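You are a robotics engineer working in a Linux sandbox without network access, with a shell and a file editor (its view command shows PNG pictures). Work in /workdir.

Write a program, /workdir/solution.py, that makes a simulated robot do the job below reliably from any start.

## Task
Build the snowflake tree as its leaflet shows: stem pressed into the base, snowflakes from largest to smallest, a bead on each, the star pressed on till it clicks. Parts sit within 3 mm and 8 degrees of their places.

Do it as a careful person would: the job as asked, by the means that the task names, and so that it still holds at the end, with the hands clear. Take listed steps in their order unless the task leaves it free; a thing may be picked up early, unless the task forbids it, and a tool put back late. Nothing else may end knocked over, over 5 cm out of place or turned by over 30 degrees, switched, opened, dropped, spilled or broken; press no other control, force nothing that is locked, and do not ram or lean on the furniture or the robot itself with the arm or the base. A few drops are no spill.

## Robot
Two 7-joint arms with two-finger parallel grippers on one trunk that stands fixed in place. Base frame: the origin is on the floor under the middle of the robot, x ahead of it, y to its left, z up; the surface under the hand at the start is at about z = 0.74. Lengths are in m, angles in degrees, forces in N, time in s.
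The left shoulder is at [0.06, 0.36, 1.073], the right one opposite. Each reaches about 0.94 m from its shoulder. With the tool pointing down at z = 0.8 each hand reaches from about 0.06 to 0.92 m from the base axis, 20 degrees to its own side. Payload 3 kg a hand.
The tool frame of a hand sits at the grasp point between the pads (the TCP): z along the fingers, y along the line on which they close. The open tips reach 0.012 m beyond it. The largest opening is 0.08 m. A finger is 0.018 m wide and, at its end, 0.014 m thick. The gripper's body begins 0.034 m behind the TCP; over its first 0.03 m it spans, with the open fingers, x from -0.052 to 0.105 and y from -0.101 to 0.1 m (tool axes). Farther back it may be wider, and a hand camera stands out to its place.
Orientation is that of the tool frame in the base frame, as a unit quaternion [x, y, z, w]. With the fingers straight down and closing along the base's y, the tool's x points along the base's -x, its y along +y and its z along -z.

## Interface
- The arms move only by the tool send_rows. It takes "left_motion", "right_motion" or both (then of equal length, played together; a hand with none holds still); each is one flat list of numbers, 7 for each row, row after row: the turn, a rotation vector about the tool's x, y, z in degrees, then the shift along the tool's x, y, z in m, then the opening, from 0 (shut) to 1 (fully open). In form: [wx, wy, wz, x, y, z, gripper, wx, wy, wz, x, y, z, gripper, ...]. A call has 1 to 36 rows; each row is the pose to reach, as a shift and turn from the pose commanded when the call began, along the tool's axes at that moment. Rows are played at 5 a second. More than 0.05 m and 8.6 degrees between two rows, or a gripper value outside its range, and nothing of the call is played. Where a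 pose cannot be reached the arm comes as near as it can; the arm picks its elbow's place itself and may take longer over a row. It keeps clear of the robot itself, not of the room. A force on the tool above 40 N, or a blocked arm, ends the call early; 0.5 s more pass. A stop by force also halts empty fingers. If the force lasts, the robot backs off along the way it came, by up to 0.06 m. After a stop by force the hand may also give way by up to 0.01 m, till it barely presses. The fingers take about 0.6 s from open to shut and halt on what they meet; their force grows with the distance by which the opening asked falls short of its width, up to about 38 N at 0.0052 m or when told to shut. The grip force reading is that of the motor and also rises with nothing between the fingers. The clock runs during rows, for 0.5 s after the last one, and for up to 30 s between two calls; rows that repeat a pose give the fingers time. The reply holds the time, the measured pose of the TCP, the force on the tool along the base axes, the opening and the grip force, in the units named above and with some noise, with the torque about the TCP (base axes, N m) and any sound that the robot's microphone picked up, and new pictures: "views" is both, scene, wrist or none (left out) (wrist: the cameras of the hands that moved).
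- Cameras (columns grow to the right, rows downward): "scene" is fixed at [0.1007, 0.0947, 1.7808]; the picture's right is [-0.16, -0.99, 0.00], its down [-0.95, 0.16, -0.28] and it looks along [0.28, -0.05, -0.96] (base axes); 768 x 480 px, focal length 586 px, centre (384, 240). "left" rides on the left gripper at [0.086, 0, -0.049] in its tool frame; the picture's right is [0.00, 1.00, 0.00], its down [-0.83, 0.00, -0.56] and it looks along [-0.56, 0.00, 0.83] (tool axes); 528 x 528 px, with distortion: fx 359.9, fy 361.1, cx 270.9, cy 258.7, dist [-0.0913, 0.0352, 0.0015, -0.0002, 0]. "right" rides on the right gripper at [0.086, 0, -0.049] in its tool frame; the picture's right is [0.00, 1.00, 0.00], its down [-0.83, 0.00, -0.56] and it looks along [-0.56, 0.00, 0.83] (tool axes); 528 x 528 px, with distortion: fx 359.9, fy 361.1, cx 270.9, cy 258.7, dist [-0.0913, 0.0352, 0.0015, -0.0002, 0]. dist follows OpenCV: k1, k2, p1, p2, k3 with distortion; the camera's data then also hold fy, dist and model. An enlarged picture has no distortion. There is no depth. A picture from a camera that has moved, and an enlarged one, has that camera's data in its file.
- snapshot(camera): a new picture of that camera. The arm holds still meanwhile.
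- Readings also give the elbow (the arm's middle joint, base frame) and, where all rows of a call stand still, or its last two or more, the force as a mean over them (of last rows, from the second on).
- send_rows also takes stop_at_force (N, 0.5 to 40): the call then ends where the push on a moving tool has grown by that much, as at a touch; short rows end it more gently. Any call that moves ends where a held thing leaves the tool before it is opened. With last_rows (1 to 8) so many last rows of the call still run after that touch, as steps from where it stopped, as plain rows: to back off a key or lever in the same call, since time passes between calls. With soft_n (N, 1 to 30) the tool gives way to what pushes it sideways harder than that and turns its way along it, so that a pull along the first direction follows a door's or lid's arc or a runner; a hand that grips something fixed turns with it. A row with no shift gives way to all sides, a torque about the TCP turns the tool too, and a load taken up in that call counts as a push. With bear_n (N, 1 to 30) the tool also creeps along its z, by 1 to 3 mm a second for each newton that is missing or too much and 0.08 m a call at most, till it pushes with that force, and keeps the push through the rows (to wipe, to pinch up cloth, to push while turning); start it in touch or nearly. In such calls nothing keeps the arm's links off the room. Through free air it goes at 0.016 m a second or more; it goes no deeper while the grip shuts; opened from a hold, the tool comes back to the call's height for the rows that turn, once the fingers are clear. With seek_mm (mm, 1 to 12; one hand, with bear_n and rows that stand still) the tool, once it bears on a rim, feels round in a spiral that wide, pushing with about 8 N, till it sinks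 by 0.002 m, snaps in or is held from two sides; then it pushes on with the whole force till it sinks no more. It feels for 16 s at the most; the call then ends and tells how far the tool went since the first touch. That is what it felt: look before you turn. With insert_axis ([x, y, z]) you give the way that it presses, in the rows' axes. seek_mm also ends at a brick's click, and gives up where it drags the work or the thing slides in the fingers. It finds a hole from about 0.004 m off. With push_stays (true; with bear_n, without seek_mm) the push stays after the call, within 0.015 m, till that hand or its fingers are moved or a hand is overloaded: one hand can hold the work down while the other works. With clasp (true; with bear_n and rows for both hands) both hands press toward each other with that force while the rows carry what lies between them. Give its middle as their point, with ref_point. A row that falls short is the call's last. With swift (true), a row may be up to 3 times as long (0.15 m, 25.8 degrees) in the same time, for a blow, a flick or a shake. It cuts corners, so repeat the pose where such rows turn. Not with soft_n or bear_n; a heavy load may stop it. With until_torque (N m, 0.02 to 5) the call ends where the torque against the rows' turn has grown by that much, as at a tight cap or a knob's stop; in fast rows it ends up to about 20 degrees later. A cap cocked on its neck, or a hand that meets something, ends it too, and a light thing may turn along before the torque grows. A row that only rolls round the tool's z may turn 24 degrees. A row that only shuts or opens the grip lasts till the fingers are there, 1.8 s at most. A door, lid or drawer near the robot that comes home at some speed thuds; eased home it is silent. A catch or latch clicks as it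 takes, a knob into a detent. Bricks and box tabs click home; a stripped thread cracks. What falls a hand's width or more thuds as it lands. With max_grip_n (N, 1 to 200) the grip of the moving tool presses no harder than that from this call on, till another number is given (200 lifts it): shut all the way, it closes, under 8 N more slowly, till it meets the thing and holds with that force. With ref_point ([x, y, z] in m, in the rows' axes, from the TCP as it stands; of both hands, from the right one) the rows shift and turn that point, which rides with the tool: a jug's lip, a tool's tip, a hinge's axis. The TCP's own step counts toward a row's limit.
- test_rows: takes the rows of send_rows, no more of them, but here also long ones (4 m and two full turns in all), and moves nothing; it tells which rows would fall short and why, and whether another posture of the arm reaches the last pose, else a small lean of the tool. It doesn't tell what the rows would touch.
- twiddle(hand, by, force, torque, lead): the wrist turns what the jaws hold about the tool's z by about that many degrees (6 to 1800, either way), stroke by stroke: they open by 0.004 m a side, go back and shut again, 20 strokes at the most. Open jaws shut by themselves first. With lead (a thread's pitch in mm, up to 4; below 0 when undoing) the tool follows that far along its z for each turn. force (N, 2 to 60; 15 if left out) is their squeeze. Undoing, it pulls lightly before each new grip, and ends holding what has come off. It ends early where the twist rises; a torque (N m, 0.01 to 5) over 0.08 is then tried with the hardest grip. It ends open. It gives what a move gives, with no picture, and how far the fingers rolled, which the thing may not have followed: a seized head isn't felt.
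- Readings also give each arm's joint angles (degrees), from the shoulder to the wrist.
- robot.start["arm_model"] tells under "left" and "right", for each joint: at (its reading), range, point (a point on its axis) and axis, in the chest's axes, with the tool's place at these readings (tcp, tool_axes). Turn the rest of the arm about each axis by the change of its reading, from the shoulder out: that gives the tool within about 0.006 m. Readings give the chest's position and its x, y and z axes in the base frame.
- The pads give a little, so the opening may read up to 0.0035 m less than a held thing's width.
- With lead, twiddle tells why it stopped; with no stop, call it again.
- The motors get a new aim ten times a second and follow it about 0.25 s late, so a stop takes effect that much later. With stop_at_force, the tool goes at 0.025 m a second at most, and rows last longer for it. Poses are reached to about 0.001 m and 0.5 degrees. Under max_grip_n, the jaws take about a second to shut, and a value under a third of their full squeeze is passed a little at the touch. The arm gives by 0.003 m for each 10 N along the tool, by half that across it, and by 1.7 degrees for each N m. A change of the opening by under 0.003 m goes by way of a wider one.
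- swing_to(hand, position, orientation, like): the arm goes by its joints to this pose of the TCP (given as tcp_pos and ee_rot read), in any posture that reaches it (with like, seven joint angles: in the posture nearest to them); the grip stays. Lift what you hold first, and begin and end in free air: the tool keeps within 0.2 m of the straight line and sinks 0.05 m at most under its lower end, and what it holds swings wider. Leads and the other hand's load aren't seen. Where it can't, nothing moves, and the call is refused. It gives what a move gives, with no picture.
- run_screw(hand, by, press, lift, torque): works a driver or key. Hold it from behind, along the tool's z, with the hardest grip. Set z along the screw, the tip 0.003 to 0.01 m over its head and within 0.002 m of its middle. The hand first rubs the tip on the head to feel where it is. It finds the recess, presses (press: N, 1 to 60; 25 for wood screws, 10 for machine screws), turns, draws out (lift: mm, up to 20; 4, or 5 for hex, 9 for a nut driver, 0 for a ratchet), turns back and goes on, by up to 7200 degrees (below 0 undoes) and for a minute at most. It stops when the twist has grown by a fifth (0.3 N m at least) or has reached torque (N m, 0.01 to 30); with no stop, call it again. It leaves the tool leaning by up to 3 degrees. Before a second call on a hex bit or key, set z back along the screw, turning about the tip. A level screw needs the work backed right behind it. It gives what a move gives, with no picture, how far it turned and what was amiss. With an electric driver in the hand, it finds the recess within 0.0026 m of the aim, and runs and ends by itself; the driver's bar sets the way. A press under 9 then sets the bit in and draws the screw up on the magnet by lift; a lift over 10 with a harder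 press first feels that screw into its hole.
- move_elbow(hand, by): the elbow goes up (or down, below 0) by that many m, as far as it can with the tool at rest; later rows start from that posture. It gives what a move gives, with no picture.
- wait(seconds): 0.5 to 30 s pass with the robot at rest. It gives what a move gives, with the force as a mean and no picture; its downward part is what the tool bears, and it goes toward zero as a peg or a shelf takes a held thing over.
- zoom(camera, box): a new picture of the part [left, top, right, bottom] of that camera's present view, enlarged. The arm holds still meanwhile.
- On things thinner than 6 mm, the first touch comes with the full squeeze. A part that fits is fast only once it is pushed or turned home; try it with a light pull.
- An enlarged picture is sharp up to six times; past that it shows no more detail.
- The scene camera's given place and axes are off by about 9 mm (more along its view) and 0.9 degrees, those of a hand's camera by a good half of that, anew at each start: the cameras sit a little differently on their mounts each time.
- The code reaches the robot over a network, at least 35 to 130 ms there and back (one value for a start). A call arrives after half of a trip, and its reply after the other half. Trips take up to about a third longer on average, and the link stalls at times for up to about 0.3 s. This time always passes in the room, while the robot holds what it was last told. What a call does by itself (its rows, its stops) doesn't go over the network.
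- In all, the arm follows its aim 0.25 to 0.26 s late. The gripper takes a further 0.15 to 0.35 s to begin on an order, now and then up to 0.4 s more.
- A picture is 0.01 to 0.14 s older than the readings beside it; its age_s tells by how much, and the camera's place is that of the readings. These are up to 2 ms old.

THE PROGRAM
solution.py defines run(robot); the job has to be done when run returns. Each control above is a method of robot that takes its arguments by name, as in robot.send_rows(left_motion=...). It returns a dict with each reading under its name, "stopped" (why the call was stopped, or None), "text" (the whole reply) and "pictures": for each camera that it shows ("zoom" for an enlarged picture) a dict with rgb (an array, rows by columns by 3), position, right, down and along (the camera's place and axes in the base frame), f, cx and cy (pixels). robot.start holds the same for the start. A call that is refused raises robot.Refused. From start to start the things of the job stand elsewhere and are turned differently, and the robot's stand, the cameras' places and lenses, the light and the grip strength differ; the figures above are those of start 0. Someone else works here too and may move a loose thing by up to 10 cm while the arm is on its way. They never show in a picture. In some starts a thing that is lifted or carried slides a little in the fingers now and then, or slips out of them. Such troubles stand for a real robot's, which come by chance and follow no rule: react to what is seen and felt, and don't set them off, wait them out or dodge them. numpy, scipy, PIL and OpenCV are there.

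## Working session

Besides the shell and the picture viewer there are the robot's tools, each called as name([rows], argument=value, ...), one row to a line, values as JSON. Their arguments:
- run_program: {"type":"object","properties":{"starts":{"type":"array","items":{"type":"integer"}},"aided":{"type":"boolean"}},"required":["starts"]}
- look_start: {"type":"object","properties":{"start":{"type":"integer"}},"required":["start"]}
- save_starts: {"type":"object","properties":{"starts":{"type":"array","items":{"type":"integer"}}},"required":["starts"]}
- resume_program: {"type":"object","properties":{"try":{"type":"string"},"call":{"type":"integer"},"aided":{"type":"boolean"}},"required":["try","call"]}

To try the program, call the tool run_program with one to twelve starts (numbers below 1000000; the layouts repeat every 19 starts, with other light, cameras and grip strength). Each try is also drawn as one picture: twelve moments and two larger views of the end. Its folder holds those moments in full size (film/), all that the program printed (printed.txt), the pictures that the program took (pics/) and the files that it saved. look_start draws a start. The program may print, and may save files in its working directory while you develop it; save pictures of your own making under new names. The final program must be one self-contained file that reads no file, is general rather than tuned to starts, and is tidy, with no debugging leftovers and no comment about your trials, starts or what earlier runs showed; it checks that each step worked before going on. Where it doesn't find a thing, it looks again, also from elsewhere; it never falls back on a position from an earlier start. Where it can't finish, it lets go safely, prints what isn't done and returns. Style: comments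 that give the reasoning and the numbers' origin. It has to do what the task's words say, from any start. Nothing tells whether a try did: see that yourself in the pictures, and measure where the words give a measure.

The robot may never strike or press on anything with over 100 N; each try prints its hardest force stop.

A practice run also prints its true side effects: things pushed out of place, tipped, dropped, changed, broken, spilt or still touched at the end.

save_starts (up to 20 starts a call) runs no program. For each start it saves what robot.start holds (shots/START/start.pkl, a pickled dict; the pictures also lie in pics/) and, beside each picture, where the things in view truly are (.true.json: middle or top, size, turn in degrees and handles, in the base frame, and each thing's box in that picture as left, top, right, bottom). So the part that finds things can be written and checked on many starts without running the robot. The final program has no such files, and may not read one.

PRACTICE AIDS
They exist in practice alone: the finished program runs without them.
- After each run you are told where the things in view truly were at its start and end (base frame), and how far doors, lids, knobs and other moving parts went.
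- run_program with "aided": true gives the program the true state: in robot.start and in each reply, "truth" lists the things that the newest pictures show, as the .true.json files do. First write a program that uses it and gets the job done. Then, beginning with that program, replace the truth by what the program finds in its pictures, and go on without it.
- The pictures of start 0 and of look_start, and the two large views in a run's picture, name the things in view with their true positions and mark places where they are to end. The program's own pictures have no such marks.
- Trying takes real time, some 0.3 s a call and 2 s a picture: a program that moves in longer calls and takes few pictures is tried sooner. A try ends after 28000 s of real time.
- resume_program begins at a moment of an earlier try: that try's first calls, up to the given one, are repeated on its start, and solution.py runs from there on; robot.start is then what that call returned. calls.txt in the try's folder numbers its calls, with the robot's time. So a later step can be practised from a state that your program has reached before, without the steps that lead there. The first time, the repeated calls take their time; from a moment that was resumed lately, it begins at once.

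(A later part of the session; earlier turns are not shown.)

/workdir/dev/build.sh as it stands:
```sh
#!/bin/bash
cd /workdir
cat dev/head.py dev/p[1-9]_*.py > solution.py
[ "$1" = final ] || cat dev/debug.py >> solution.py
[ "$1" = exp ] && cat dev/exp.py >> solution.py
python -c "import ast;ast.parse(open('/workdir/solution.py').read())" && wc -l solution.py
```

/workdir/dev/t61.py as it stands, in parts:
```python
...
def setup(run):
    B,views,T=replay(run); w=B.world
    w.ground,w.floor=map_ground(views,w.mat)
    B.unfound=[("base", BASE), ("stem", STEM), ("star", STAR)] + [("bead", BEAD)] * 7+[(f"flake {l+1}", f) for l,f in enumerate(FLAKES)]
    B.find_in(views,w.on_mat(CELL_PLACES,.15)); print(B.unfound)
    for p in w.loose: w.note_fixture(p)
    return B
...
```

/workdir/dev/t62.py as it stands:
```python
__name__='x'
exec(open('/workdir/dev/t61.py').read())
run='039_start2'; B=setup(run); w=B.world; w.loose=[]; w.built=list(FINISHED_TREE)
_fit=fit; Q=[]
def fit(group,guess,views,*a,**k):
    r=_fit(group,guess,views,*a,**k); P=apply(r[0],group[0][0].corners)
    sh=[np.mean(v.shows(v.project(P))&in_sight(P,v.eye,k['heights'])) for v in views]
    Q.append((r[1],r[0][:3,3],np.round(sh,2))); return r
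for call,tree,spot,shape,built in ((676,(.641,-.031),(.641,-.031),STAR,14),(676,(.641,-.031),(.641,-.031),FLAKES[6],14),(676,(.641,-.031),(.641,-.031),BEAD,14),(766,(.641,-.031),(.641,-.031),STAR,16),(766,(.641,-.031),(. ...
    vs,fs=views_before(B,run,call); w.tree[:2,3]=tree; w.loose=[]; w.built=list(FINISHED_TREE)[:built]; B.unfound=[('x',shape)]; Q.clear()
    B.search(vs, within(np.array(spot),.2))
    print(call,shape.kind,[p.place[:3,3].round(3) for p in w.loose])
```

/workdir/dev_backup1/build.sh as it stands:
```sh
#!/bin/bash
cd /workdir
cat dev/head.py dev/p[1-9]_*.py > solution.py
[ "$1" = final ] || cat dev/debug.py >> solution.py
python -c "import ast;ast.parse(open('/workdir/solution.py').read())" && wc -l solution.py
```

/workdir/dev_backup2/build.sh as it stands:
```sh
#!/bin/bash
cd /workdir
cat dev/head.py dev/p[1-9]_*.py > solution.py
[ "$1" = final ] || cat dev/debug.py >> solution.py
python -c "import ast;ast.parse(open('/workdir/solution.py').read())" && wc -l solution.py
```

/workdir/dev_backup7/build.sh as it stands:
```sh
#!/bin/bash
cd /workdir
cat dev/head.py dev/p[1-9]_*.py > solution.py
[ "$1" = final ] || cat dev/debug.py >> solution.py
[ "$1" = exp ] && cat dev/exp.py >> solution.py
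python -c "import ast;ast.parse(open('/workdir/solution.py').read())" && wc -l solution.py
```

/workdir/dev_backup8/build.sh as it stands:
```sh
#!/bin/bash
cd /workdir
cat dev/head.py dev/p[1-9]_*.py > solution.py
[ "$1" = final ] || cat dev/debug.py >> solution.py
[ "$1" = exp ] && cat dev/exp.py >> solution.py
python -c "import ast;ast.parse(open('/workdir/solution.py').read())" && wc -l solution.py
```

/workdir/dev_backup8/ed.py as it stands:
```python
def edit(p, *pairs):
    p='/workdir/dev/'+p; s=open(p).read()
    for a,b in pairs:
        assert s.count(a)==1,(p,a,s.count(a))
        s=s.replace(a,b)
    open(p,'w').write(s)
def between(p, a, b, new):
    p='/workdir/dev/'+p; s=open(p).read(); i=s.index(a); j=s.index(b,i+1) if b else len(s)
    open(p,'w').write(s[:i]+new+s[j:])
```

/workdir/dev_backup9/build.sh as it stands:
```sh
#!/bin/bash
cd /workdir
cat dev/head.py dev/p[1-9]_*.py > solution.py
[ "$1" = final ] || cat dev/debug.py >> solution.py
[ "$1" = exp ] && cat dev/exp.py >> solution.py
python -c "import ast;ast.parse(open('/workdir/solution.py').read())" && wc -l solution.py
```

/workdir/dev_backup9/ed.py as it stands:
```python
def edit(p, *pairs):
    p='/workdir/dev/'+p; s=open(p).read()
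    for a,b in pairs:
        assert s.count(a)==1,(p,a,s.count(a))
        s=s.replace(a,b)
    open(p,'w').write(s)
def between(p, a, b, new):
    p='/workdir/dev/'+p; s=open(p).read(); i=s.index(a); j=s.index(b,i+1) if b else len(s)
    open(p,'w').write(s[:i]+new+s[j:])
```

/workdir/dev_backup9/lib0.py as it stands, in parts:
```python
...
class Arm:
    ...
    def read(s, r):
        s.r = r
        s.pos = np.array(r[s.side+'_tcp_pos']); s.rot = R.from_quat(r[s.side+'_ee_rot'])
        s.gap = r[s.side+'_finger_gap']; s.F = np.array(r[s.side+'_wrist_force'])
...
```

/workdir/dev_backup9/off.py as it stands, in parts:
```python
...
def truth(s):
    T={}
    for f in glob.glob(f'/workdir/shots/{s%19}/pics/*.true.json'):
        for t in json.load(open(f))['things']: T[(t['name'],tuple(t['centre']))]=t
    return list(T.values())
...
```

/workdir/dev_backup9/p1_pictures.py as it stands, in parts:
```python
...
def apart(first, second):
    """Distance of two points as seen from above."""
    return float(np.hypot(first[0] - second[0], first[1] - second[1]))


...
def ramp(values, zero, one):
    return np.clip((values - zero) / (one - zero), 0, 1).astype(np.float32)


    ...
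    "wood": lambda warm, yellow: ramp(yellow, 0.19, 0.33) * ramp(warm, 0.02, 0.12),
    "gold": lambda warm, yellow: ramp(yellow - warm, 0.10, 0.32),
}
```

```bash
cd /workdir && python - <<'E'
exec(open('dev/ed.py').read())
edit('p1_pictures.py',('ramp(yellow - warm, 0.10, 0.32)','ramp(yellow - abs(warm), 0.10, 0.32)'))
E
cat > dev/t67.py <<'E'
__name__='x'
exec(open('/workdir/dev/t61.py').read())
runs={}
for r in sorted(glob.glob('runs/0[2-3][0-9]_start*')):
    r=r[5:]
    if int(r[:3])>=24 and len(glob.glob(f'runs/{r}/pics/*.png'))>16: runs[int(r.split('start')[1])%19]=r
for k in sorted(runs)[int(sys.argv[1])::2]:
    try:
        print(k,runs[k],end=' '); B=setup(runs[k]); T=truth(k); w=B.world
        e=[min(apart(p.place[:3,3],t['centre']) for t in T if p.shape.kind in t['name']) for p in w.loose]
        print('     worst %.1f mm'%(max(e)*1e3),flush=True)
    except Exception as x: print('ERR',repr(x))
E
(python dev/t67.py 0 > /tmp/o0; python dev/t62.py > /tmp/o2) & python dev/t67.py 1 > /tmp/o1; wait; cat /tmp/o0 /tmp/o1 | paste - - | cut -c1-150; cat /tmp/o2
```

```text
0 037_start0 mat [0.4499 0.0207 0.7515] 0.04 q 0.88 []	     worst 1.1 mm
2 039_start2 mat [ 0.6001 -0.03    0.7512] 0.03 q 0.90 []	     worst 1.0 mm
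6 038_start348 mat [ 0.6501 -0.0289  0.7512] 0.03 q 0.91 []	     worst 1.2 mm
9 038_start351 mat [ 0.6499 -0.0787  0.7515] -0.01 q 0.88 []	     worst 1.5 mm
12 039_start12 mat [0.5503 0.0705 0.7513] -0.03 q 0.90 []	     worst 0.9 mm
18 039_start18 mat [0.4493 0.0702 0.7515] 0.04 q 0.90 []	     worst 0.9 mm
1 038_start343 mat [ 0.6496 -0.1304  0.7512] 0.07 q 0.91 []	     worst 1.3 mm
3 038_start345 mat [0.7014 0.02   0.7517] 0.05 q 0.88 []	     worst 2.2 mm
7 039_start7 mat [ 0.6498 -0.0293  0.7516] 0.10 q 0.90 []	     worst 1.6 mm
11 039_start11 mat [ 0.5996 -0.03    0.7512] 0.07 q 0.87 []	     worst 0.8 mm
14 039_start14 mat [ 0.4992 -0.0295  0.7517] -0.03 q 0.91 []	     worst 1.3 mm
mat [ 0.6001 -0.03    0.7512] 0.03 q 0.90 []
676 star []
676 flake [array([0.575, 0.1  , 0.76 ])]
676 bead []
766 star [array([ 0.576, -0.214,  0.803])]
766 bead []
766 flake []
766 flake []
839 star [array([ 0.587, -0.22 ,  0.773])]
```

```bash
cd /workdir && sed -n '1,104p' dev/p1_pictures.py; cat dev/p2_calib.py; sed -n '1,128p' dev/p3_shapes.py
```

```text
# ------------------------------------------------------------------ poses and pictures
# A pose is a 4x4 matrix in the base frame.

UP = np.array([0.0, 0.0, 1.0])


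def pose(turn=np.eye(3), place=(0, 0, 0)):
    result = np.eye(4)
    result[:3, :3], result[:3, 3] = turn, place
    return result


def turn_about(axis, degrees):
    return turn_by(np.eye(3)["xyz".index(axis)] * np.radians(degrees))


def turn_by(vector):
    return cv2.Rodrigues(np.asarray(vector, float))[0]


def cross(a, b):
    """As numpy's, which is many times slower on single vectors."""
    return np.array([a[1] * b[2] - a[2] * b[1], a[2] * b[0] - a[0] * b[2], a[0] * b[1] - a[1] * b[0]])


def turn_between(start, end):
    """The least turn that takes the unit vector `start` to `end`."""
    normal = cross(start, end)
    size = np.linalg.norm(normal)
    return turn_by(normal / max(size, 1e-9) * np.arctan2(size, start @ end))


def apply(transform, points):
    return np.asarray(points, float) @ transform[:3, :3].T + transform[:3, 3]


def shifted(transform, by):
    return pose(transform[:3, :3], transform[:3, 3] + by)


def unit(vector):
    return vector / np.maximum(np.linalg.norm(vector, axis=-1, keepdims=True), 1e-12)


def angle_between(first, second):
    return np.degrees(np.arccos(np.clip(first @ second, -1, 1)))


def bearing(vector):
    return np.degrees(np.arctan2(vector[1], vector[0]))


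def towards(degrees):
    return turn_about("z", degrees)[:, 0]


def wrapped(degrees, period=360):
    return (degrees + period / 2) % period - period / 2


def apart(first, second):
    """Distance of two points as seen from above."""
    return float(np.hypot(first[0] - second[0], first[1] - second[1]))


def difference(first, second):
    """Distance and angle between two poses."""
    cosine = (np.trace(first[:3, :3].T @ second[:3, :3]) - 1) / 2
    return np.linalg.norm(first[:3, 3] - second[:3, 3]), np.degrees(np.arccos(np.clip(cosine, -1, 1)))


def hand_turn(heading, lean=0.0):
    """Fingers down and the camera toward `heading`; `lean` swings the fingers toward the camera's side."""
    return turn_about("z", heading) @ turn_about("y", -lean) @ turn_about("x", 180)


def sample(image, pixels, how=cv2.INTER_LINEAR):
    """The image's values at an array of (column, row) places."""
    flat = np.asarray(pixels, np.float32).reshape(-1, 2)
    grid = np.resize(flat, (len(flat) // 1024 + 1, 1024, 2))  # remap takes no side longer than 32767
    values = cv2.remap(image, grid, None, how, borderMode=cv2.BORDER_REPLICATE)
    return values.reshape(-1, *image.shape[2:])[:len(flat)].reshape(np.shape(pixels)[:-1] + image.shape[2:])


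def ramp(values, zero, one):
    return np.clip((values - zero) / (one - zero), 0, 1).astype(np.float32)


def disc(radius):
    return cv2.getStructuringElement(cv2.MORPH_ELLIPSE, (2 * radius + 1, 2 * radius + 1))


def largest_patch(mask):
    labels, count = ndimage.label(mask)
    return labels == 1 + np.argmax(np.bincount(labels.ravel())[1:]) if count else mask


class Lens:
    """What is learnt about one camera during the run: its true seat on its mount, and its colour cast."""

    def __init__(self):
        self.seat = np.eye(4)
        self.doubt = 0.007  # how far off a thing near the camera may seem
        self.cast = np.zeros(2)
# ------------------------------------------------------------------ camera calibration
# A hand camera sits about 5 mm and half a degree off its given place, more along its view, and the holes
# allow under 3 mm. The mat's inch grid serves as the calibration target.

def improve(misses, values, weights, expected, doubt):
    """One Gauss-Newton step on the weighted misses, with a normal prior (expected, doubt) on the values."""
    now = misses(values)
    slopes = np.column_stack([(misses(values + nudge) - now) / 1e-5 for nudge in np.eye(len(values)) * 1e-5])
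    stiffness = slopes.T @ (slopes * weights[:, None]) + np.diag(doubt ** -2.0)
    return values - np.linalg.solve(stiffness, slopes.T @ (weights * now) + (values - expected) / doubt ** 2)


def grid_marks(view, most=900):
    """Pixels on the mat's thin bright grid lines, and the direction of the line at each."""
    def slope(rows, columns):
        return ndimage.gaussian_filter(view.light, 1.1, order=(rows, columns))

    xx, xy, yy = slope(0, 2), slope(1, 1), slope(2, 0)
    spread = np.hypot((xx - yy) / 2, xy)
    sharp, blunt = (xx + yy) / 2 - spread, (xx + yy) / 2 + spread
    line = np.arctan2(xy, (xx - yy) / 2) / 2
    across = np.stack([-np.sin(line), np.cos(line)], axis=-1)
    offset = -(slope(0, 1) * across[..., 0] + slope(1, 0) * across[..., 1]) / np.minimum(sharp, -1e-6)
    on_mat = cv2.erode(largest_patch(view.score("mat") > 0.5).astype(np.uint8), disc(5)) > 0
    rows, columns = np.nonzero(on_mat & (abs(offset) < 0.6) & (sharp < -0.004) & (abs(blunt) < -0.4 * sharp))
    # Of the stronger half, which is clear of the grain, take marks evenly from the whole picture.
    strong = np.nonzero(sharp[rows, columns] <= np.median(sharp[rows, columns]))[0] if len(rows) else rows
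    chosen = strong[::len(strong) // most + 1]
    rows, columns = rows[chosen], columns[chosen]
    across = across[rows, columns]
    pixels = np.column_stack([columns, rows]) + across * offset[rows, columns, None]
    return pixels, across[:, ::-1] * [1, -1]


def calibrate(views, lens):
    """Set the seat of the views' camera. Returns the mat's height and turn, and the share of marks that fit.

    The values are the seat's turn and shift, and the mat's height, turn and grid phase. Views are added
    one by one, so that each starts within half a square of where the earlier ones put the lines.
    """
    batch = []

    def places(values):
        """For each view and family of lines, how far across the grid its marks lie."""
        lens.seat = pose(turn_by(values[:3]), values[3:6])
        return [((view.at_height(pixels, values[6]) - middle) @ turn_by(UP * values[7]))[:, axis] - values[8 + axis]
                for view, pixels, axis in batch]

    def wave(place):
        return np.exp(2j * np.pi * place / GRID_PITCH).mean()

    def phase(place):
        return np.angle(wave(place)) / (2 * np.pi) * GRID_PITCH

    expected = np.array([0, 0, 0, 0, 0, 0, TABLE_GUESS + MAT_THICKNESS, 0, 0, 0])
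    doubt = np.array([0.006, 0.006, 0.006, 0.004, 0.004, 0.012, 0.005, 10, 10, 10])
    values = expected.copy()
    lens.seat = np.eye(4)
    for view in views:
        pixels, along = grid_marks(view)
        points = view.at_height(pixels, values[6])
        steps = view.at_height(pixels + along, values[6]) - points
        directions = np.arctan2(steps[:, 1], steps[:, 0])
        turn = values[7] if batch else np.angle(np.exp(4j * directions).sum()) / 4
        families = [pixels[abs(np.cos(directions - turn)) < 0.23], pixels[abs(np.sin(directions - turn)) < 0.23]]
        if min(map(len, families)) < 50:
            continue
        batch += [(view, families[0], 0), (view, families[1], 1)]
        if len(batch) == 2:
            # The seat's error along the view scales the grid by up to a tenth: search it, with the mat's turn.
            middle = points.mean(axis=0)
            trials = [expected + [0, 0, 0, 0, 0, back, 0, turn + more, 0, 0]
                      for back in np.arange(-0.04, 0.041, 0.004) for more in np.arange(-0.03, 0.031, 0.01)]
            values = max(trials, key=lambda trial: sum(abs(wave(place)) for place in places(trial)))
            values[8:] = [phase(place) for place in places(values)]
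        for reach in (0.004, 0.003, 0.002, 0.001, 0.0007, 0.0007):
            now = places(values)
            strays = np.concatenate([wrapped(place - phase(place), GRID_PITCH) for place in now])
            lines = np.concatenate([np.round((place - phase(place)) / GRID_PITCH) * GRID_PITCH for place in now])
            weights = 0.002 ** -2 / (1 + (strays / reach) ** 2) ** 2
            values = improve(lambda trial: np.concatenate(places(trial)) - lines, values, weights, expected, doubt)
    if len(batch) < 8:
        return expected[6], 0.0, 0.0
    share = min(np.mean(abs(wrapped(place, GRID_PITCH)) < 0.0008) for place in places(values))
    return values[6], np.degrees(values[7]), share


# ------------------------------------------------------------------ the parts' shapes, and fitting them to pictures
# Sizes were measured in enlarged pictures of the kit. A part's z axis is the one that ends along the stem.

def ring(radius, height, sides=24):
    angles = np.arange(sides) * 2 * np.pi / sides
    return np.column_stack([radius * np.cos(angles), radius * np.sin(angles), np.full(sides, height)])


def lathed(*profile):
    """Corners of the convex round body with these (radius, height) pairs, given in mm."""
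    return np.vstack([ring(radius / 1000, height / 1000) for radius, height in profile])


def plate(corners, thickness):
    return np.array([[x, y, z] for x, y in corners for z in (-thickness / 2, thickness / 2)])


def box(*spans):
    """Corners of the box with these spans along x, y and z, given in mm."""
    return np.array(list(itertools.product(*spans))) / 1000


class Shape:
    """A part as a union of convex pieces.

    step: it looks the same after a turn of so many degrees about z (0: round); flips: also upside down.
    hole: the radius and height of a dark opening in its top.
    """

    def __init__(self, kind, colour, pieces, step=0, flips=False, hole=None):
        self.kind, self.colour, self.pieces, self.step, self.flips, self.hole = kind, colour, pieces, step, flips, hole
        self.corners = np.vstack(pieces)
        self.radius = np.linalg.norm(self.corners[:, :2], axis=1).max()
        self.bottom, self.top = self.corners[:, 2].min(), self.corners[:, 2].max()

    def upright(self, place):
        """The same placing, with z turned upward if the shape cannot tell."""
        return place @ pose(turn_about("x", 180)) if self.flips and place[2, 2] < 0 else place

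    def like(self, before, place):
        """The same placing, but turned about z as it was before if the shape is round."""
        return place if self.step else pose(turn_between(before[:3, 2], place[:3, 2]) @ before[:3, :3], place[:3, 3])


def flake_shape(colour, radius):
    """Six arms, each a bar with a diamond at its end and two branches, on a hub. One tip lies along x."""
    bar = max(0.085, 0.003 / radius)
    arm = [[(0, bar), (0.8, bar), (0.8, -bar), (0, -bar)],
           [(1, 0), (0.82, 0.145), (0.66, 0), (0.82, -0.145)],
           [(0.37, 0), (0.495, 0.24), (0.655, 0.295), (0.64, 0.14), (0.56, 0)],
           [(0.37, 0), (0.495, -0.24), (0.655, -0.295), (0.64, -0.14), (0.56, 0)]]
    pieces = [plate(np.array(corners) * radius, 0.004) @ turn_about("z", angle).T
              for corners in arm for angle in range(0, 360, 60)]
    return Shape("flake", colour, pieces + [lathed((12.2, -2), (12.2, 2))], step=60, flips=True)


def star_shape():
    """Five points in the x-z plane, on a socket that opens downward. The origin is the star's middle."""
    kite = np.array([(0, 0), (-0.0073, 0.010), (0, 0.026), (0.0073, 0.010)])
    upward = plate(kite, 0.0105) @ turn_about("x", 90).T
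    return Shape("star", "gold", [upward @ turn_about("y", angle).T for angle in range(0, 360, 72)]
                 + [lathed((6.5, -36), (6.5, -10))], step=180)


def bare_stem(lowest):
    """The stem from that height up."""
    return Shape("stem", "wood", [lathed((3.5, 1000 * lowest), (3.5, 165), (1.3, 170))])


FLAKES = [flake_shape(("green", "white")[level % 2], 0.057 - 0.005 * level) for level in range(7)]
# A bead is a ball of 21 mm, cut flat to 15 mm.
BEAD = Shape("bead", "red", [lathed(*((np.sqrt(10.5 ** 2 - z ** 2), z) for z in np.linspace(-7.5, 7.5, 7)))],
             flips=True, hole=(0.00475, 0.0075))
BASE = Shape("base", "white", [lathed((50, -22), (50, -3), (47, 0))], hole=(0.004, 0.0))
# The stem's origin is the shoulder under its collar; the pin below it goes into the base.
STEM = Shape("stem", "wood", bare_stem(-0.015).pieces + [lathed((12, 0), (11, 24))])
# The collar is as brown as the mat, but stands out while it is held over the white base.
STEM_OVER_BASE = [(bare_stem(0.024), np.eye(4)), (Shape("stem", "tinted", STEM.pieces[1:]), np.eye(4))]
STAR = star_shape()
MAT = Shape("mat", "mat", [plate(itertools.product(*np.outer(MAT_SIZE, (-0.5, 0.5))), MAT_THICKNESS)
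                           - UP * MAT_THICKNESS / 2])
# Shares of an outline that lie on edges. A part in plain view gives 0.6 to 0.95; one that is half hidden or
# lies over its own colour gives about half of that; a place without it next to nothing.
FAINT_FIT, GOOD_FIT, PLAIN_FIT = 0.2, 0.45, 0.8


def cover(mask, pieces, place, view):
    """Fill in the mask where convex pieces show in the view. Returns each one's outline, as corners and as pixels."""
    hulls = []
    for piece in pieces:
        pixels = np.clip(view.project(apply(place, piece)), -1e5, 1e5)
        order = cv2.convexHull(pixels.astype(np.float32), returnPoints=False).ravel()
        cv2.fillConvexPoly(mask, np.round(pixels[order] * 16).astype(np.int32), 1, shift=4)
        hulls.append((piece[order], pixels[order]))
    return hulls


def hide(pieces, place, views, margin=3):
    """Mark what lies behind these pieces, or within so many pixels of them, as hidden in the views."""
    for view in views:
        mask = np.zeros_like(view.hidden)
        cover(mask, pieces, place, view)
        view.hidden |= cv2.dilate(mask, disc(margin))


def outline(shape, place, view):
    """Points (in the part's frame) along the shape's outline in the view, with outward normals in the picture."""
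    mask = np.zeros_like(view.hidden)
    hulls = cover(mask, shape.pieces, place, view)
    starts = np.vstack([corners for corners, _ in hulls])
    spans, runs = (np.vstack([np.roll(hull[i], -1, axis=0) - hull[i] for hull in hulls]) for i in (0, 1))
    lengths = np.minimum(np.linalg.norm(runs, axis=1), 2000)
    stations = np.linspace(0, lengths.sum(), int(np.clip(lengths.sum() / 2, 40, 900)), endpoint=False)
    edge = np.minimum(np.searchsorted(np.cumsum(lengths), stations, "right"), len(lengths) - 1)
    points = starts[edge] + spans[edge] * (1 - (np.cumsum(lengths)[edge] - stations) / (lengths[edge] + 1e-9))[:, None]
    normals = unit(runs[edge])[:, ::-1] * [1, -1]
    outside = sample(mask, view.project(apply(place, points)) + 2 * normals, cv2.INTER_NEAREST) == 0
    return points[outside], normals[outside]


def rim(radius, height, place, view):
    """The same for a circle round the part's axis."""
    points = ring(radius, height, int(np.clip(3 * radius * view.pixels_per_metre(place[:3, 3]), 28, 300)))
    pixels = view.project(apply(place, points))
    normals = unit(np.roll(pixels, -1, axis=0) - np.roll(pixels, 1, axis=0))[:, ::-1] * [1, -1]
    return points, normals * np.sign(np.sum(normals * (pixels - pixels.mean(axis=0))))
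```

```bash
cd /workdir && dev/build.sh final && cp -r dev dev_backup10 && cp solution.py final_v2.py && grep -n "open(\|_say\|pickle\|truth" solution.py; md5sum solution.py; python -c "print([(s,s%19) for s in (384,385,388,390,393,395)])"
```

```text
2201 solution.py
7e2edc31f313cff1a964e9bf7eef730b  solution.py
[(384, 4), (385, 5), (388, 8), (390, 10), (393, 13), (395, 15)]
```

run_program(starts=[384,385,388,390,393,395])

```text
start 384: the program ran to its end; ended at 832 s after 504 calls; force stops 0; side effects: none; picture: runs/040_start384/film.png
truly, at the start (base frame, m): huge green snowflake middle [0.685, 0.3, 0.766], turned -90.0 degrees; red wooden bead middle [0.722, 0.043, 0.759], turned 55.0 degrees; large white snowflake middle [0.69, -0.255, 0.766], turned -67.0 degrees; red wooden bead middle [0.452, 0.142, 0.759], turned 161.0 degrees; large green snowflake middle [0.54, 0.29, 0.766], turned -44.0 degrees; red wooden bead middle [0.592, -0.079, 0.759], turned 82.0 degrees; medium white snowflake middle [0.55, -0.25, 0.766], turned -21.0 degrees; red wooden bead middle [0.514, -0.097, 0.759], turned 124.0 degrees; medium green snowflake middle [0.7, 0.165, 0.766], turned 2.0 degrees; red wooden bead middle [0.486, 0.102, 0.759], turned 135.0 degrees; small white snowflake middle [0.705, -0.125, 0.766], turned 25.0 degrees; red wooden bead middle [0.541, -0.051, 0.759], turned 28.0 degrees; small green snowflake middle [0.59, 0.17, 0.766], turned 48.0 degrees; red wooden bead middle [0.457, -0.083, 0.759], turned 140.0 degrees; tree stem middle [0.6, -0.13, 0.845], turned -90.0 degrees; gold star topper middle [0.485, -0.175, 0.783], turned -90.0 degrees
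truly, at the end (base frame, m): huge green snowflake middle [0.641, 0.02, 0.8], turned -90.0 degrees; red wooden bead middle [0.641, 0.02, 0.809], turned 43.0 degrees; large white snowflake middle [0.64, 0.02, 0.819], turned -60.0 degrees; red wooden bead middle [0.64, 0.019, 0.922], turned 161.0 degrees; large green snowflake middle [0.64, 0.02, 0.838], turned -30.0 degrees; red wooden bead middle [0.641, 0.02, 0.828], turned 82.0 degrees; medium white snowflake middle [0.641, 0.019, 0.856], turned 0.0 degrees; red wooden bead middle [0.641, 0.02, 0.866], turned 125.0 degrees; medium green snowflake middle [0.641, 0.019, 0.875], turned 30.0 degrees; red wooden bead middle [0.641, 0.019, 0.885], turned 131.0 degrees; small white snowflake middle [0.64, 0.019, 0.894], turned 0.0 degrees; red wooden bead middle [0.641, 0.02, 0.847], turned 27.0 degrees; small green snowflake middle [0.641, 0.02, 0.913], turned 30.0 degrees; red wooden bead middle [0.641, 0.02, 0.903], turned 142.0 degrees; tree stem middle [0.641, 0.02, 0.852], turned -97.0 degrees; gold star topper middle [0.641, 0.019, 0.963], turned -89.0 degrees
The tree is built.

start 385: the program ran to its end; ended at 856 s after 504 calls; force stops 0; side effects: none; picture: runs/040_start385/film.png
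truly, at the start (base frame, m): huge green snowflake middle [0.585, 0.3, 0.766], turned -90.0 degrees; red wooden bead middle [0.319, -0.021, 0.747], turned -151.0 degrees; large white snowflake middle [0.59, -0.255, 0.766], turned -67.0 degrees; red wooden bead middle [0.442, 0.077, 0.759], turned 174.0 degrees; large green snowflake middle [0.44, 0.29, 0.766], turned -44.0 degrees; red wooden bead middle [0.659, 0.033, 0.759], turned -97.0 degrees; medium white snowflake middle [0.45, -0.25, 0.766], turned -21.0 degrees; red wooden bead middle [0.62, -0.024, 0.759], turned -103.0 degrees; medium green snowflake middle [0.6, 0.165, 0.766], turned 2.0 degrees; red wooden bead middle [0.371, 0.163, 0.759], turned 77.0 degrees; small white snowflake middle [0.605, -0.125, 0.766], turned 25.0 degrees; red wooden bead middle [0.464, -0.07, 0.759], turned -68.0 degrees; small green snowflake middle [0.49, 0.17, 0.766], turned 48.0 degrees; red wooden bead middle [0.558, 0.102, 0.759], turned -177.0 degrees; tree stem middle [0.5, -0.13, 0.845], turned -90.0 degrees; gold star topper middle [0.385, -0.175, 0.783], turned -90.0 degrees
truly, at the end (base frame, m): huge green snowflake middle [0.54, 0.02, 0.8], turned -90.0 degrees; red wooden bead middle [0.54, 0.021, 0.922], turned -148.0 degrees; large white snowflake middle [0.54, 0.02, 0.819], turned -60.0 degrees; red wooden bead middle [0.54, 0.02, 0.847], turned 173.0 degrees; large green snowflake middle [0.54, 0.021, 0.838], turned -30.0 degrees; red wooden bead middle [0.54, 0.02, 0.884], turned -89.0 degrees; medium white snowflake middle [0.539, 0.02, 0.856], turned 0.0 degrees; red wooden bead middle [0.54, 0.021, 0.809], turned -107.0 degrees; medium green snowflake middle [0.541, 0.021, 0.875], turned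 30.0 degrees; red wooden bead middle [0.541, 0.02, 0.903], turned 78.0 degrees; small white snowflake middle [0.54, 0.02, 0.894], turned 0.0 degrees; red wooden bead middle [0.54, 0.02, 0.866], turned -66.0 degrees; small green snowflake middle [0.54, 0.02, 0.913], turned 30.0 degrees; red wooden bead middle [0.54, 0.02, 0.828], turned -180.0 degrees; tree stem middle [0.54, 0.02, 0.852], turned -91.0 degrees; gold star topper middle [0.54, 0.02, 0.963], turned -91.0 degrees
The tree is built.

start 388: the program ran to its end; ended at 989 s after 583 calls; force stops 0; side effects: none; picture: runs/040_start388/film.png
truly, at the start (base frame, m): huge green snowflake middle [0.635, 0.2, 0.766], turned -90.0 degrees; red wooden bead middle [0.513, -0.113, 0.759], turned -8.0 degrees; large white snowflake middle [0.64, -0.355, 0.766], turned -67.0 degrees; red wooden bead middle [0.48, -0.151, 0.759], turned 24.0 degrees; large green snowflake middle [0.49, 0.19, 0.766], turned -44.0 degrees; red wooden bead middle [0.559, -0.188, 0.759], turned 32.0 degrees; medium white snowflake middle [0.5, -0.35, 0.766], turned -21.0 degrees; red wooden bead middle [0.503, -0.225, 0.759], turned 171.0 degrees; medium green snowflake middle [0.65, 0.065, 0.766], turned 2.0 degrees; red wooden bead middle [0.496, -0.016, 0.759], turned -179.0 degrees; small white snowflake middle [0.655, -0.225, 0.766], turned 25.0 degrees; red wooden bead middle [0.393, -0.374, 0.759], turned -112.0 degrees; small green snowflake middle [0.54, 0.07, 0.766], turned 48.0 degrees; red wooden bead middle [0.365, -0.202, 0.747], turned -49.0 degrees; tree stem middle [0.55, -0.23, 0.845], turned -90.0 degrees; gold star topper middle [0.435, -0.275, 0.783], turned -90.0 degrees
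truly, at the end (base frame, m): huge green snowflake middle [0.591, -0.079, 0.801], turned -90.0 degrees; red wooden bead middle [0.591, -0.08, 0.81], turned -12.0 degrees; large white snowflake middle [0.591, -0.079, 0.82], turned -60.0 degrees; red wooden bead middle [0.591, -0.08, 0.848], turned 25.0 degrees; large green snowflake middle [0.591, -0.08, 0.838], turned -30.0 degrees; red wooden bead middle [0.591, -0.08, 0.867], turned 8.0 degrees; medium white snowflake middle [0.591, -0.08, 0.857], turned 0.0 degrees; red wooden bead middle [0.591, -0.08, 0.885], turned 168.0 degrees; medium green snowflake middle [0.592, -0.079, 0.876], turned 30.0 degrees; red wooden bead middle [0.591, -0.08, 0.829], turned -175.0 degrees; small white snowflake middle [0.591, -0.08, 0.895], turned 0.0 degrees; red wooden bead middle [0.591, -0.079, 0.923], turned -117.0 degrees; small green snowflake middle [0.591, -0.08, 0.914], turned 30.0 degrees; red wooden bead middle [0.591, -0.079, 0.904], turned -51.0 degrees; tree stem middle [0.591, -0.08, 0.852], turned -107.0 degrees; gold star topper middle [0.591, -0.08, 0.964], turned -90.0 degrees
stem: it slipped out of the fingers
The tree is built.

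start 390: the program ran to its end; ended at 842 s after 485 calls; force stops 0; side effects: none; picture: runs/040_start390/film.png
truly, at the start (base frame, m): huge green snowflake middle [0.635, 0.3, 0.766], turned -90.0 degrees; red wooden bead middle [0.405, 0.017, 0.759], turned -120.0 degrees; large white snowflake middle [0.64, -0.255, 0.766], turned -67.0 degrees; red wooden bead middle [0.413, 0.098, 0.759], turned -136.0 degrees; large green snowflake middle [0.49, 0.29, 0.766], turned -44.0 degrees; red wooden bead middle [0.368, -0.151, 0.747], turned 100.0 degrees; medium white snowflake middle [0.5, -0.25, 0.766], turned -21.0 degrees; red wooden bead middle [0.349, -0.084, 0.747], turned -166.0 degrees; medium green snowflake middle [0.65, 0.165, 0.766], turned 2.0 degrees; red wooden bead middle [0.664, 0.099, 0.759], turned 172.0 degrees; small white snowflake middle [0.655, -0.125, 0.766], turned 25.0 degrees; red wooden bead middle [0.362, 0.107, 0.747], turned -177.0 degrees; small green snowflake middle [0.54, 0.17, 0.766], turned 48.0 degrees; red wooden bead middle [0.368, -0.246, 0.747], turned 72.0 degrees; tree stem middle [0.55, -0.13, 0.845], turned -90.0 degrees; gold star topper middle [0.435, -0.175, 0.783], turned -90.0 degrees
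truly, at the end (base frame, m): huge green snowflake middle [0.589, 0.02, 0.8], turned -90.0 degrees; red wooden bead middle [0.589, 0.021, 0.828], turned -119.0 degrees; large white snowflake middle [0.589, 0.021, 0.819], turned -60.0 degrees; red wooden bead middle [0.589, 0.021, 0.847], turned -139.0 degrees; large green snowflake middle [0.589, 0.02, 0.838], turned -28.0 degrees; red wooden bead middle [0.589, 0.021, 0.904], turned 102.0 degrees; medium white snowflake middle [0.59, 0.02, 0.856], turned 0.0 degrees; red wooden bead middle [0.589, 0.021, 0.885], turned -166.0 degrees; medium green snowflake middle [0.589, 0.021, 0.875], turned 30.0 degrees; red wooden bead middle [0.589, 0.02, 0.809], turned 175.0 degrees; small white snowflake middle [0.59, 0.02, 0.894], turned 0.0 degrees; red wooden bead middle [0.589, 0.021, 0.866], turned 177.0 degrees; small green snowflake middle [0.589, 0.02, 0.913], turned 30.0 degrees; red wooden bead middle [0.589, 0.02, 0.922], turned 72.0 degrees; tree stem middle [0.59, 0.02, 0.852], turned -90.0 degrees; gold star topper middle [0.589, 0.021, 0.963], turned -89.0 degrees
The tree is built.

start 393: the program ran to its end; ended at 884 s after 525 calls; force stops 0; side effects: none; picture: runs/040_start393/film.png
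truly, at the start (base frame, m): huge green snowflake middle [0.635, 0.15, 0.766], turned -90.0 degrees; red wooden bead middle [0.398, 0.066, 0.759], turned -34.0 degrees; large white snowflake middle [0.64, -0.405, 0.766], turned -67.0 degrees; red wooden bead middle [0.391, 0.138, 0.759], turned 109.0 degrees; large green snowflake middle [0.49, 0.14, 0.766], turned -44.0 degrees; red wooden bead middle [0.35, -0.174, 0.747], turned 119.0 degrees; medium white snowflake middle [0.5, -0.4, 0.766], turned -21.0 degrees; red wooden bead middle [0.631, -0.049, 0.759], turned -66.0 degrees; medium green snowflake middle [0.65, 0.015, 0.766], turned 2.0 degrees; red wooden bead middle [0.43, -0.256, 0.759], turned 75.0 degrees; small white snowflake middle [0.655, -0.275, 0.766], turned 25.0 degrees; red wooden bead middle [0.586, -0.224, 0.759], turned 25.0 degrees; small green snowflake middle [0.54, 0.02, 0.766], turned 48.0 degrees; red wooden bead middle [0.361, -0.093, 0.747], turned -34.0 degrees; tree stem middle [0.55, -0.28, 0.845], turned -90.0 degrees; gold star topper middle [0.435, -0.325, 0.783], turned -90.0 degrees
truly, at the end (base frame, m): huge green snowflake middle [0.59, -0.13, 0.8], turned -90.0 degrees; red wooden bead middle [0.59, -0.13, 0.904], turned -32.0 degrees; large white snowflake middle [0.59, -0.13, 0.819], turned -60.0 degrees; red wooden bead middle [0.59, -0.13, 0.923], turned 108.0 degrees; large green snowflake middle [0.59, -0.129, 0.838], turned -30.0 degrees; red wooden bead middle [0.59, -0.13, 0.885], turned 120.0 degrees; medium white snowflake middle [0.59, -0.13, 0.856], turned 0.0 degrees; red wooden bead middle [0.59, -0.13, 0.809], turned -64.0 degrees; medium green snowflake middle [0.59, -0.13, 0.875], turned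 -30.0 degrees; red wooden bead middle [0.59, -0.13, 0.847], turned 73.0 degrees; small white snowflake middle [0.59, -0.13, 0.894], turned 0.0 degrees; red wooden bead middle [0.59, -0.13, 0.828], turned 18.0 degrees; small green snowflake middle [0.59, -0.13, 0.913], turned 30.0 degrees; red wooden bead middle [0.59, -0.13, 0.866], turned -30.0 degrees; tree stem middle [0.59, -0.13, 0.852], turned -88.0 degrees; gold star topper middle [0.59, -0.13, 0.963], turned -92.0 degrees
The tree is built.

start 395: the program ran to its end; ended at 1054 s after 628 calls; force stops 0; side effects: none; picture: runs/040_start395/film.png
truly, at the start (base frame, m): huge green snowflake middle [0.535, 0.3, 0.766], turned -90.0 degrees; red wooden bead middle [0.267, 0.255, 0.747], turned 102.0 degrees; large white snowflake middle [0.54, -0.255, 0.766], turned -67.0 degrees; red wooden bead middle [0.448, 0.094, 0.759], turned -179.0 degrees; large green snowflake middle [0.39, 0.29, 0.766], turned -44.0 degrees; red wooden bead middle [0.394, 0.391, 0.747], turned 64.0 degrees; medium white snowflake middle [0.4, -0.25, 0.766], turned -21.0 degrees; red wooden bead middle [0.388, -0.065, 0.759], turned 166.0 degrees; medium green snowflake middle [0.55, 0.165, 0.766], turned 2.0 degrees; red wooden bead middle [0.304, -0.251, 0.759], turned -54.0 degrees; small white snowflake middle [0.555, -0.125, 0.766], turned 25.0 degrees; red wooden bead middle [0.577, 0.093, 0.759], turned 97.0 degrees; small green snowflake middle [0.44, 0.17, 0.766], turned 48.0 degrees; red wooden bead middle [0.304, -0.103, 0.759], turned -66.0 degrees; tree stem middle [0.45, -0.13, 0.845], turned -90.0 degrees; gold star topper middle [0.335, -0.175, 0.783], turned -90.0 degrees
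truly, at the end (base frame, m): huge green snowflake middle [0.49, 0.019, 0.8], turned -89.0 degrees; red wooden bead middle [0.489, 0.019, 0.884], turned 102.0 degrees; large white snowflake middle [0.489, 0.019, 0.819], turned -59.0 degrees; red wooden bead middle [0.49, 0.019, 0.809], turned -178.0 degrees; large green snowflake middle [0.49, 0.019, 0.837], turned -29.0 degrees; red wooden bead middle [0.489, 0.019, 0.922], turned 67.0 degrees; medium white snowflake middle [0.49, 0.019, 0.856], turned 0.0 degrees; red wooden bead middle [0.49, 0.019, 0.847], turned 164.0 degrees; medium green snowflake middle [0.49, 0.02, 0.875], turned -86.0 degrees; red wooden bead middle [0.489, 0.019, 0.903], turned -48.0 degrees; small white snowflake middle [0.489, 0.019, 0.894], turned 4.0 degrees; red wooden bead middle [0.489, 0.019, 0.828], turned 101.0 degrees; small green snowflake middle [0.489, 0.019, 0.913], turned 34.0 degrees; red wooden bead middle [0.49, 0.018, 0.866], turned -63.0 degrees; tree stem middle [0.49, 0.019, 0.851], turned -96.0 degrees; gold star topper middle [0.49, 0.019, 0.963], turned -90.0 degrees
bead: it does not go onto the stem
The tree is built.
```

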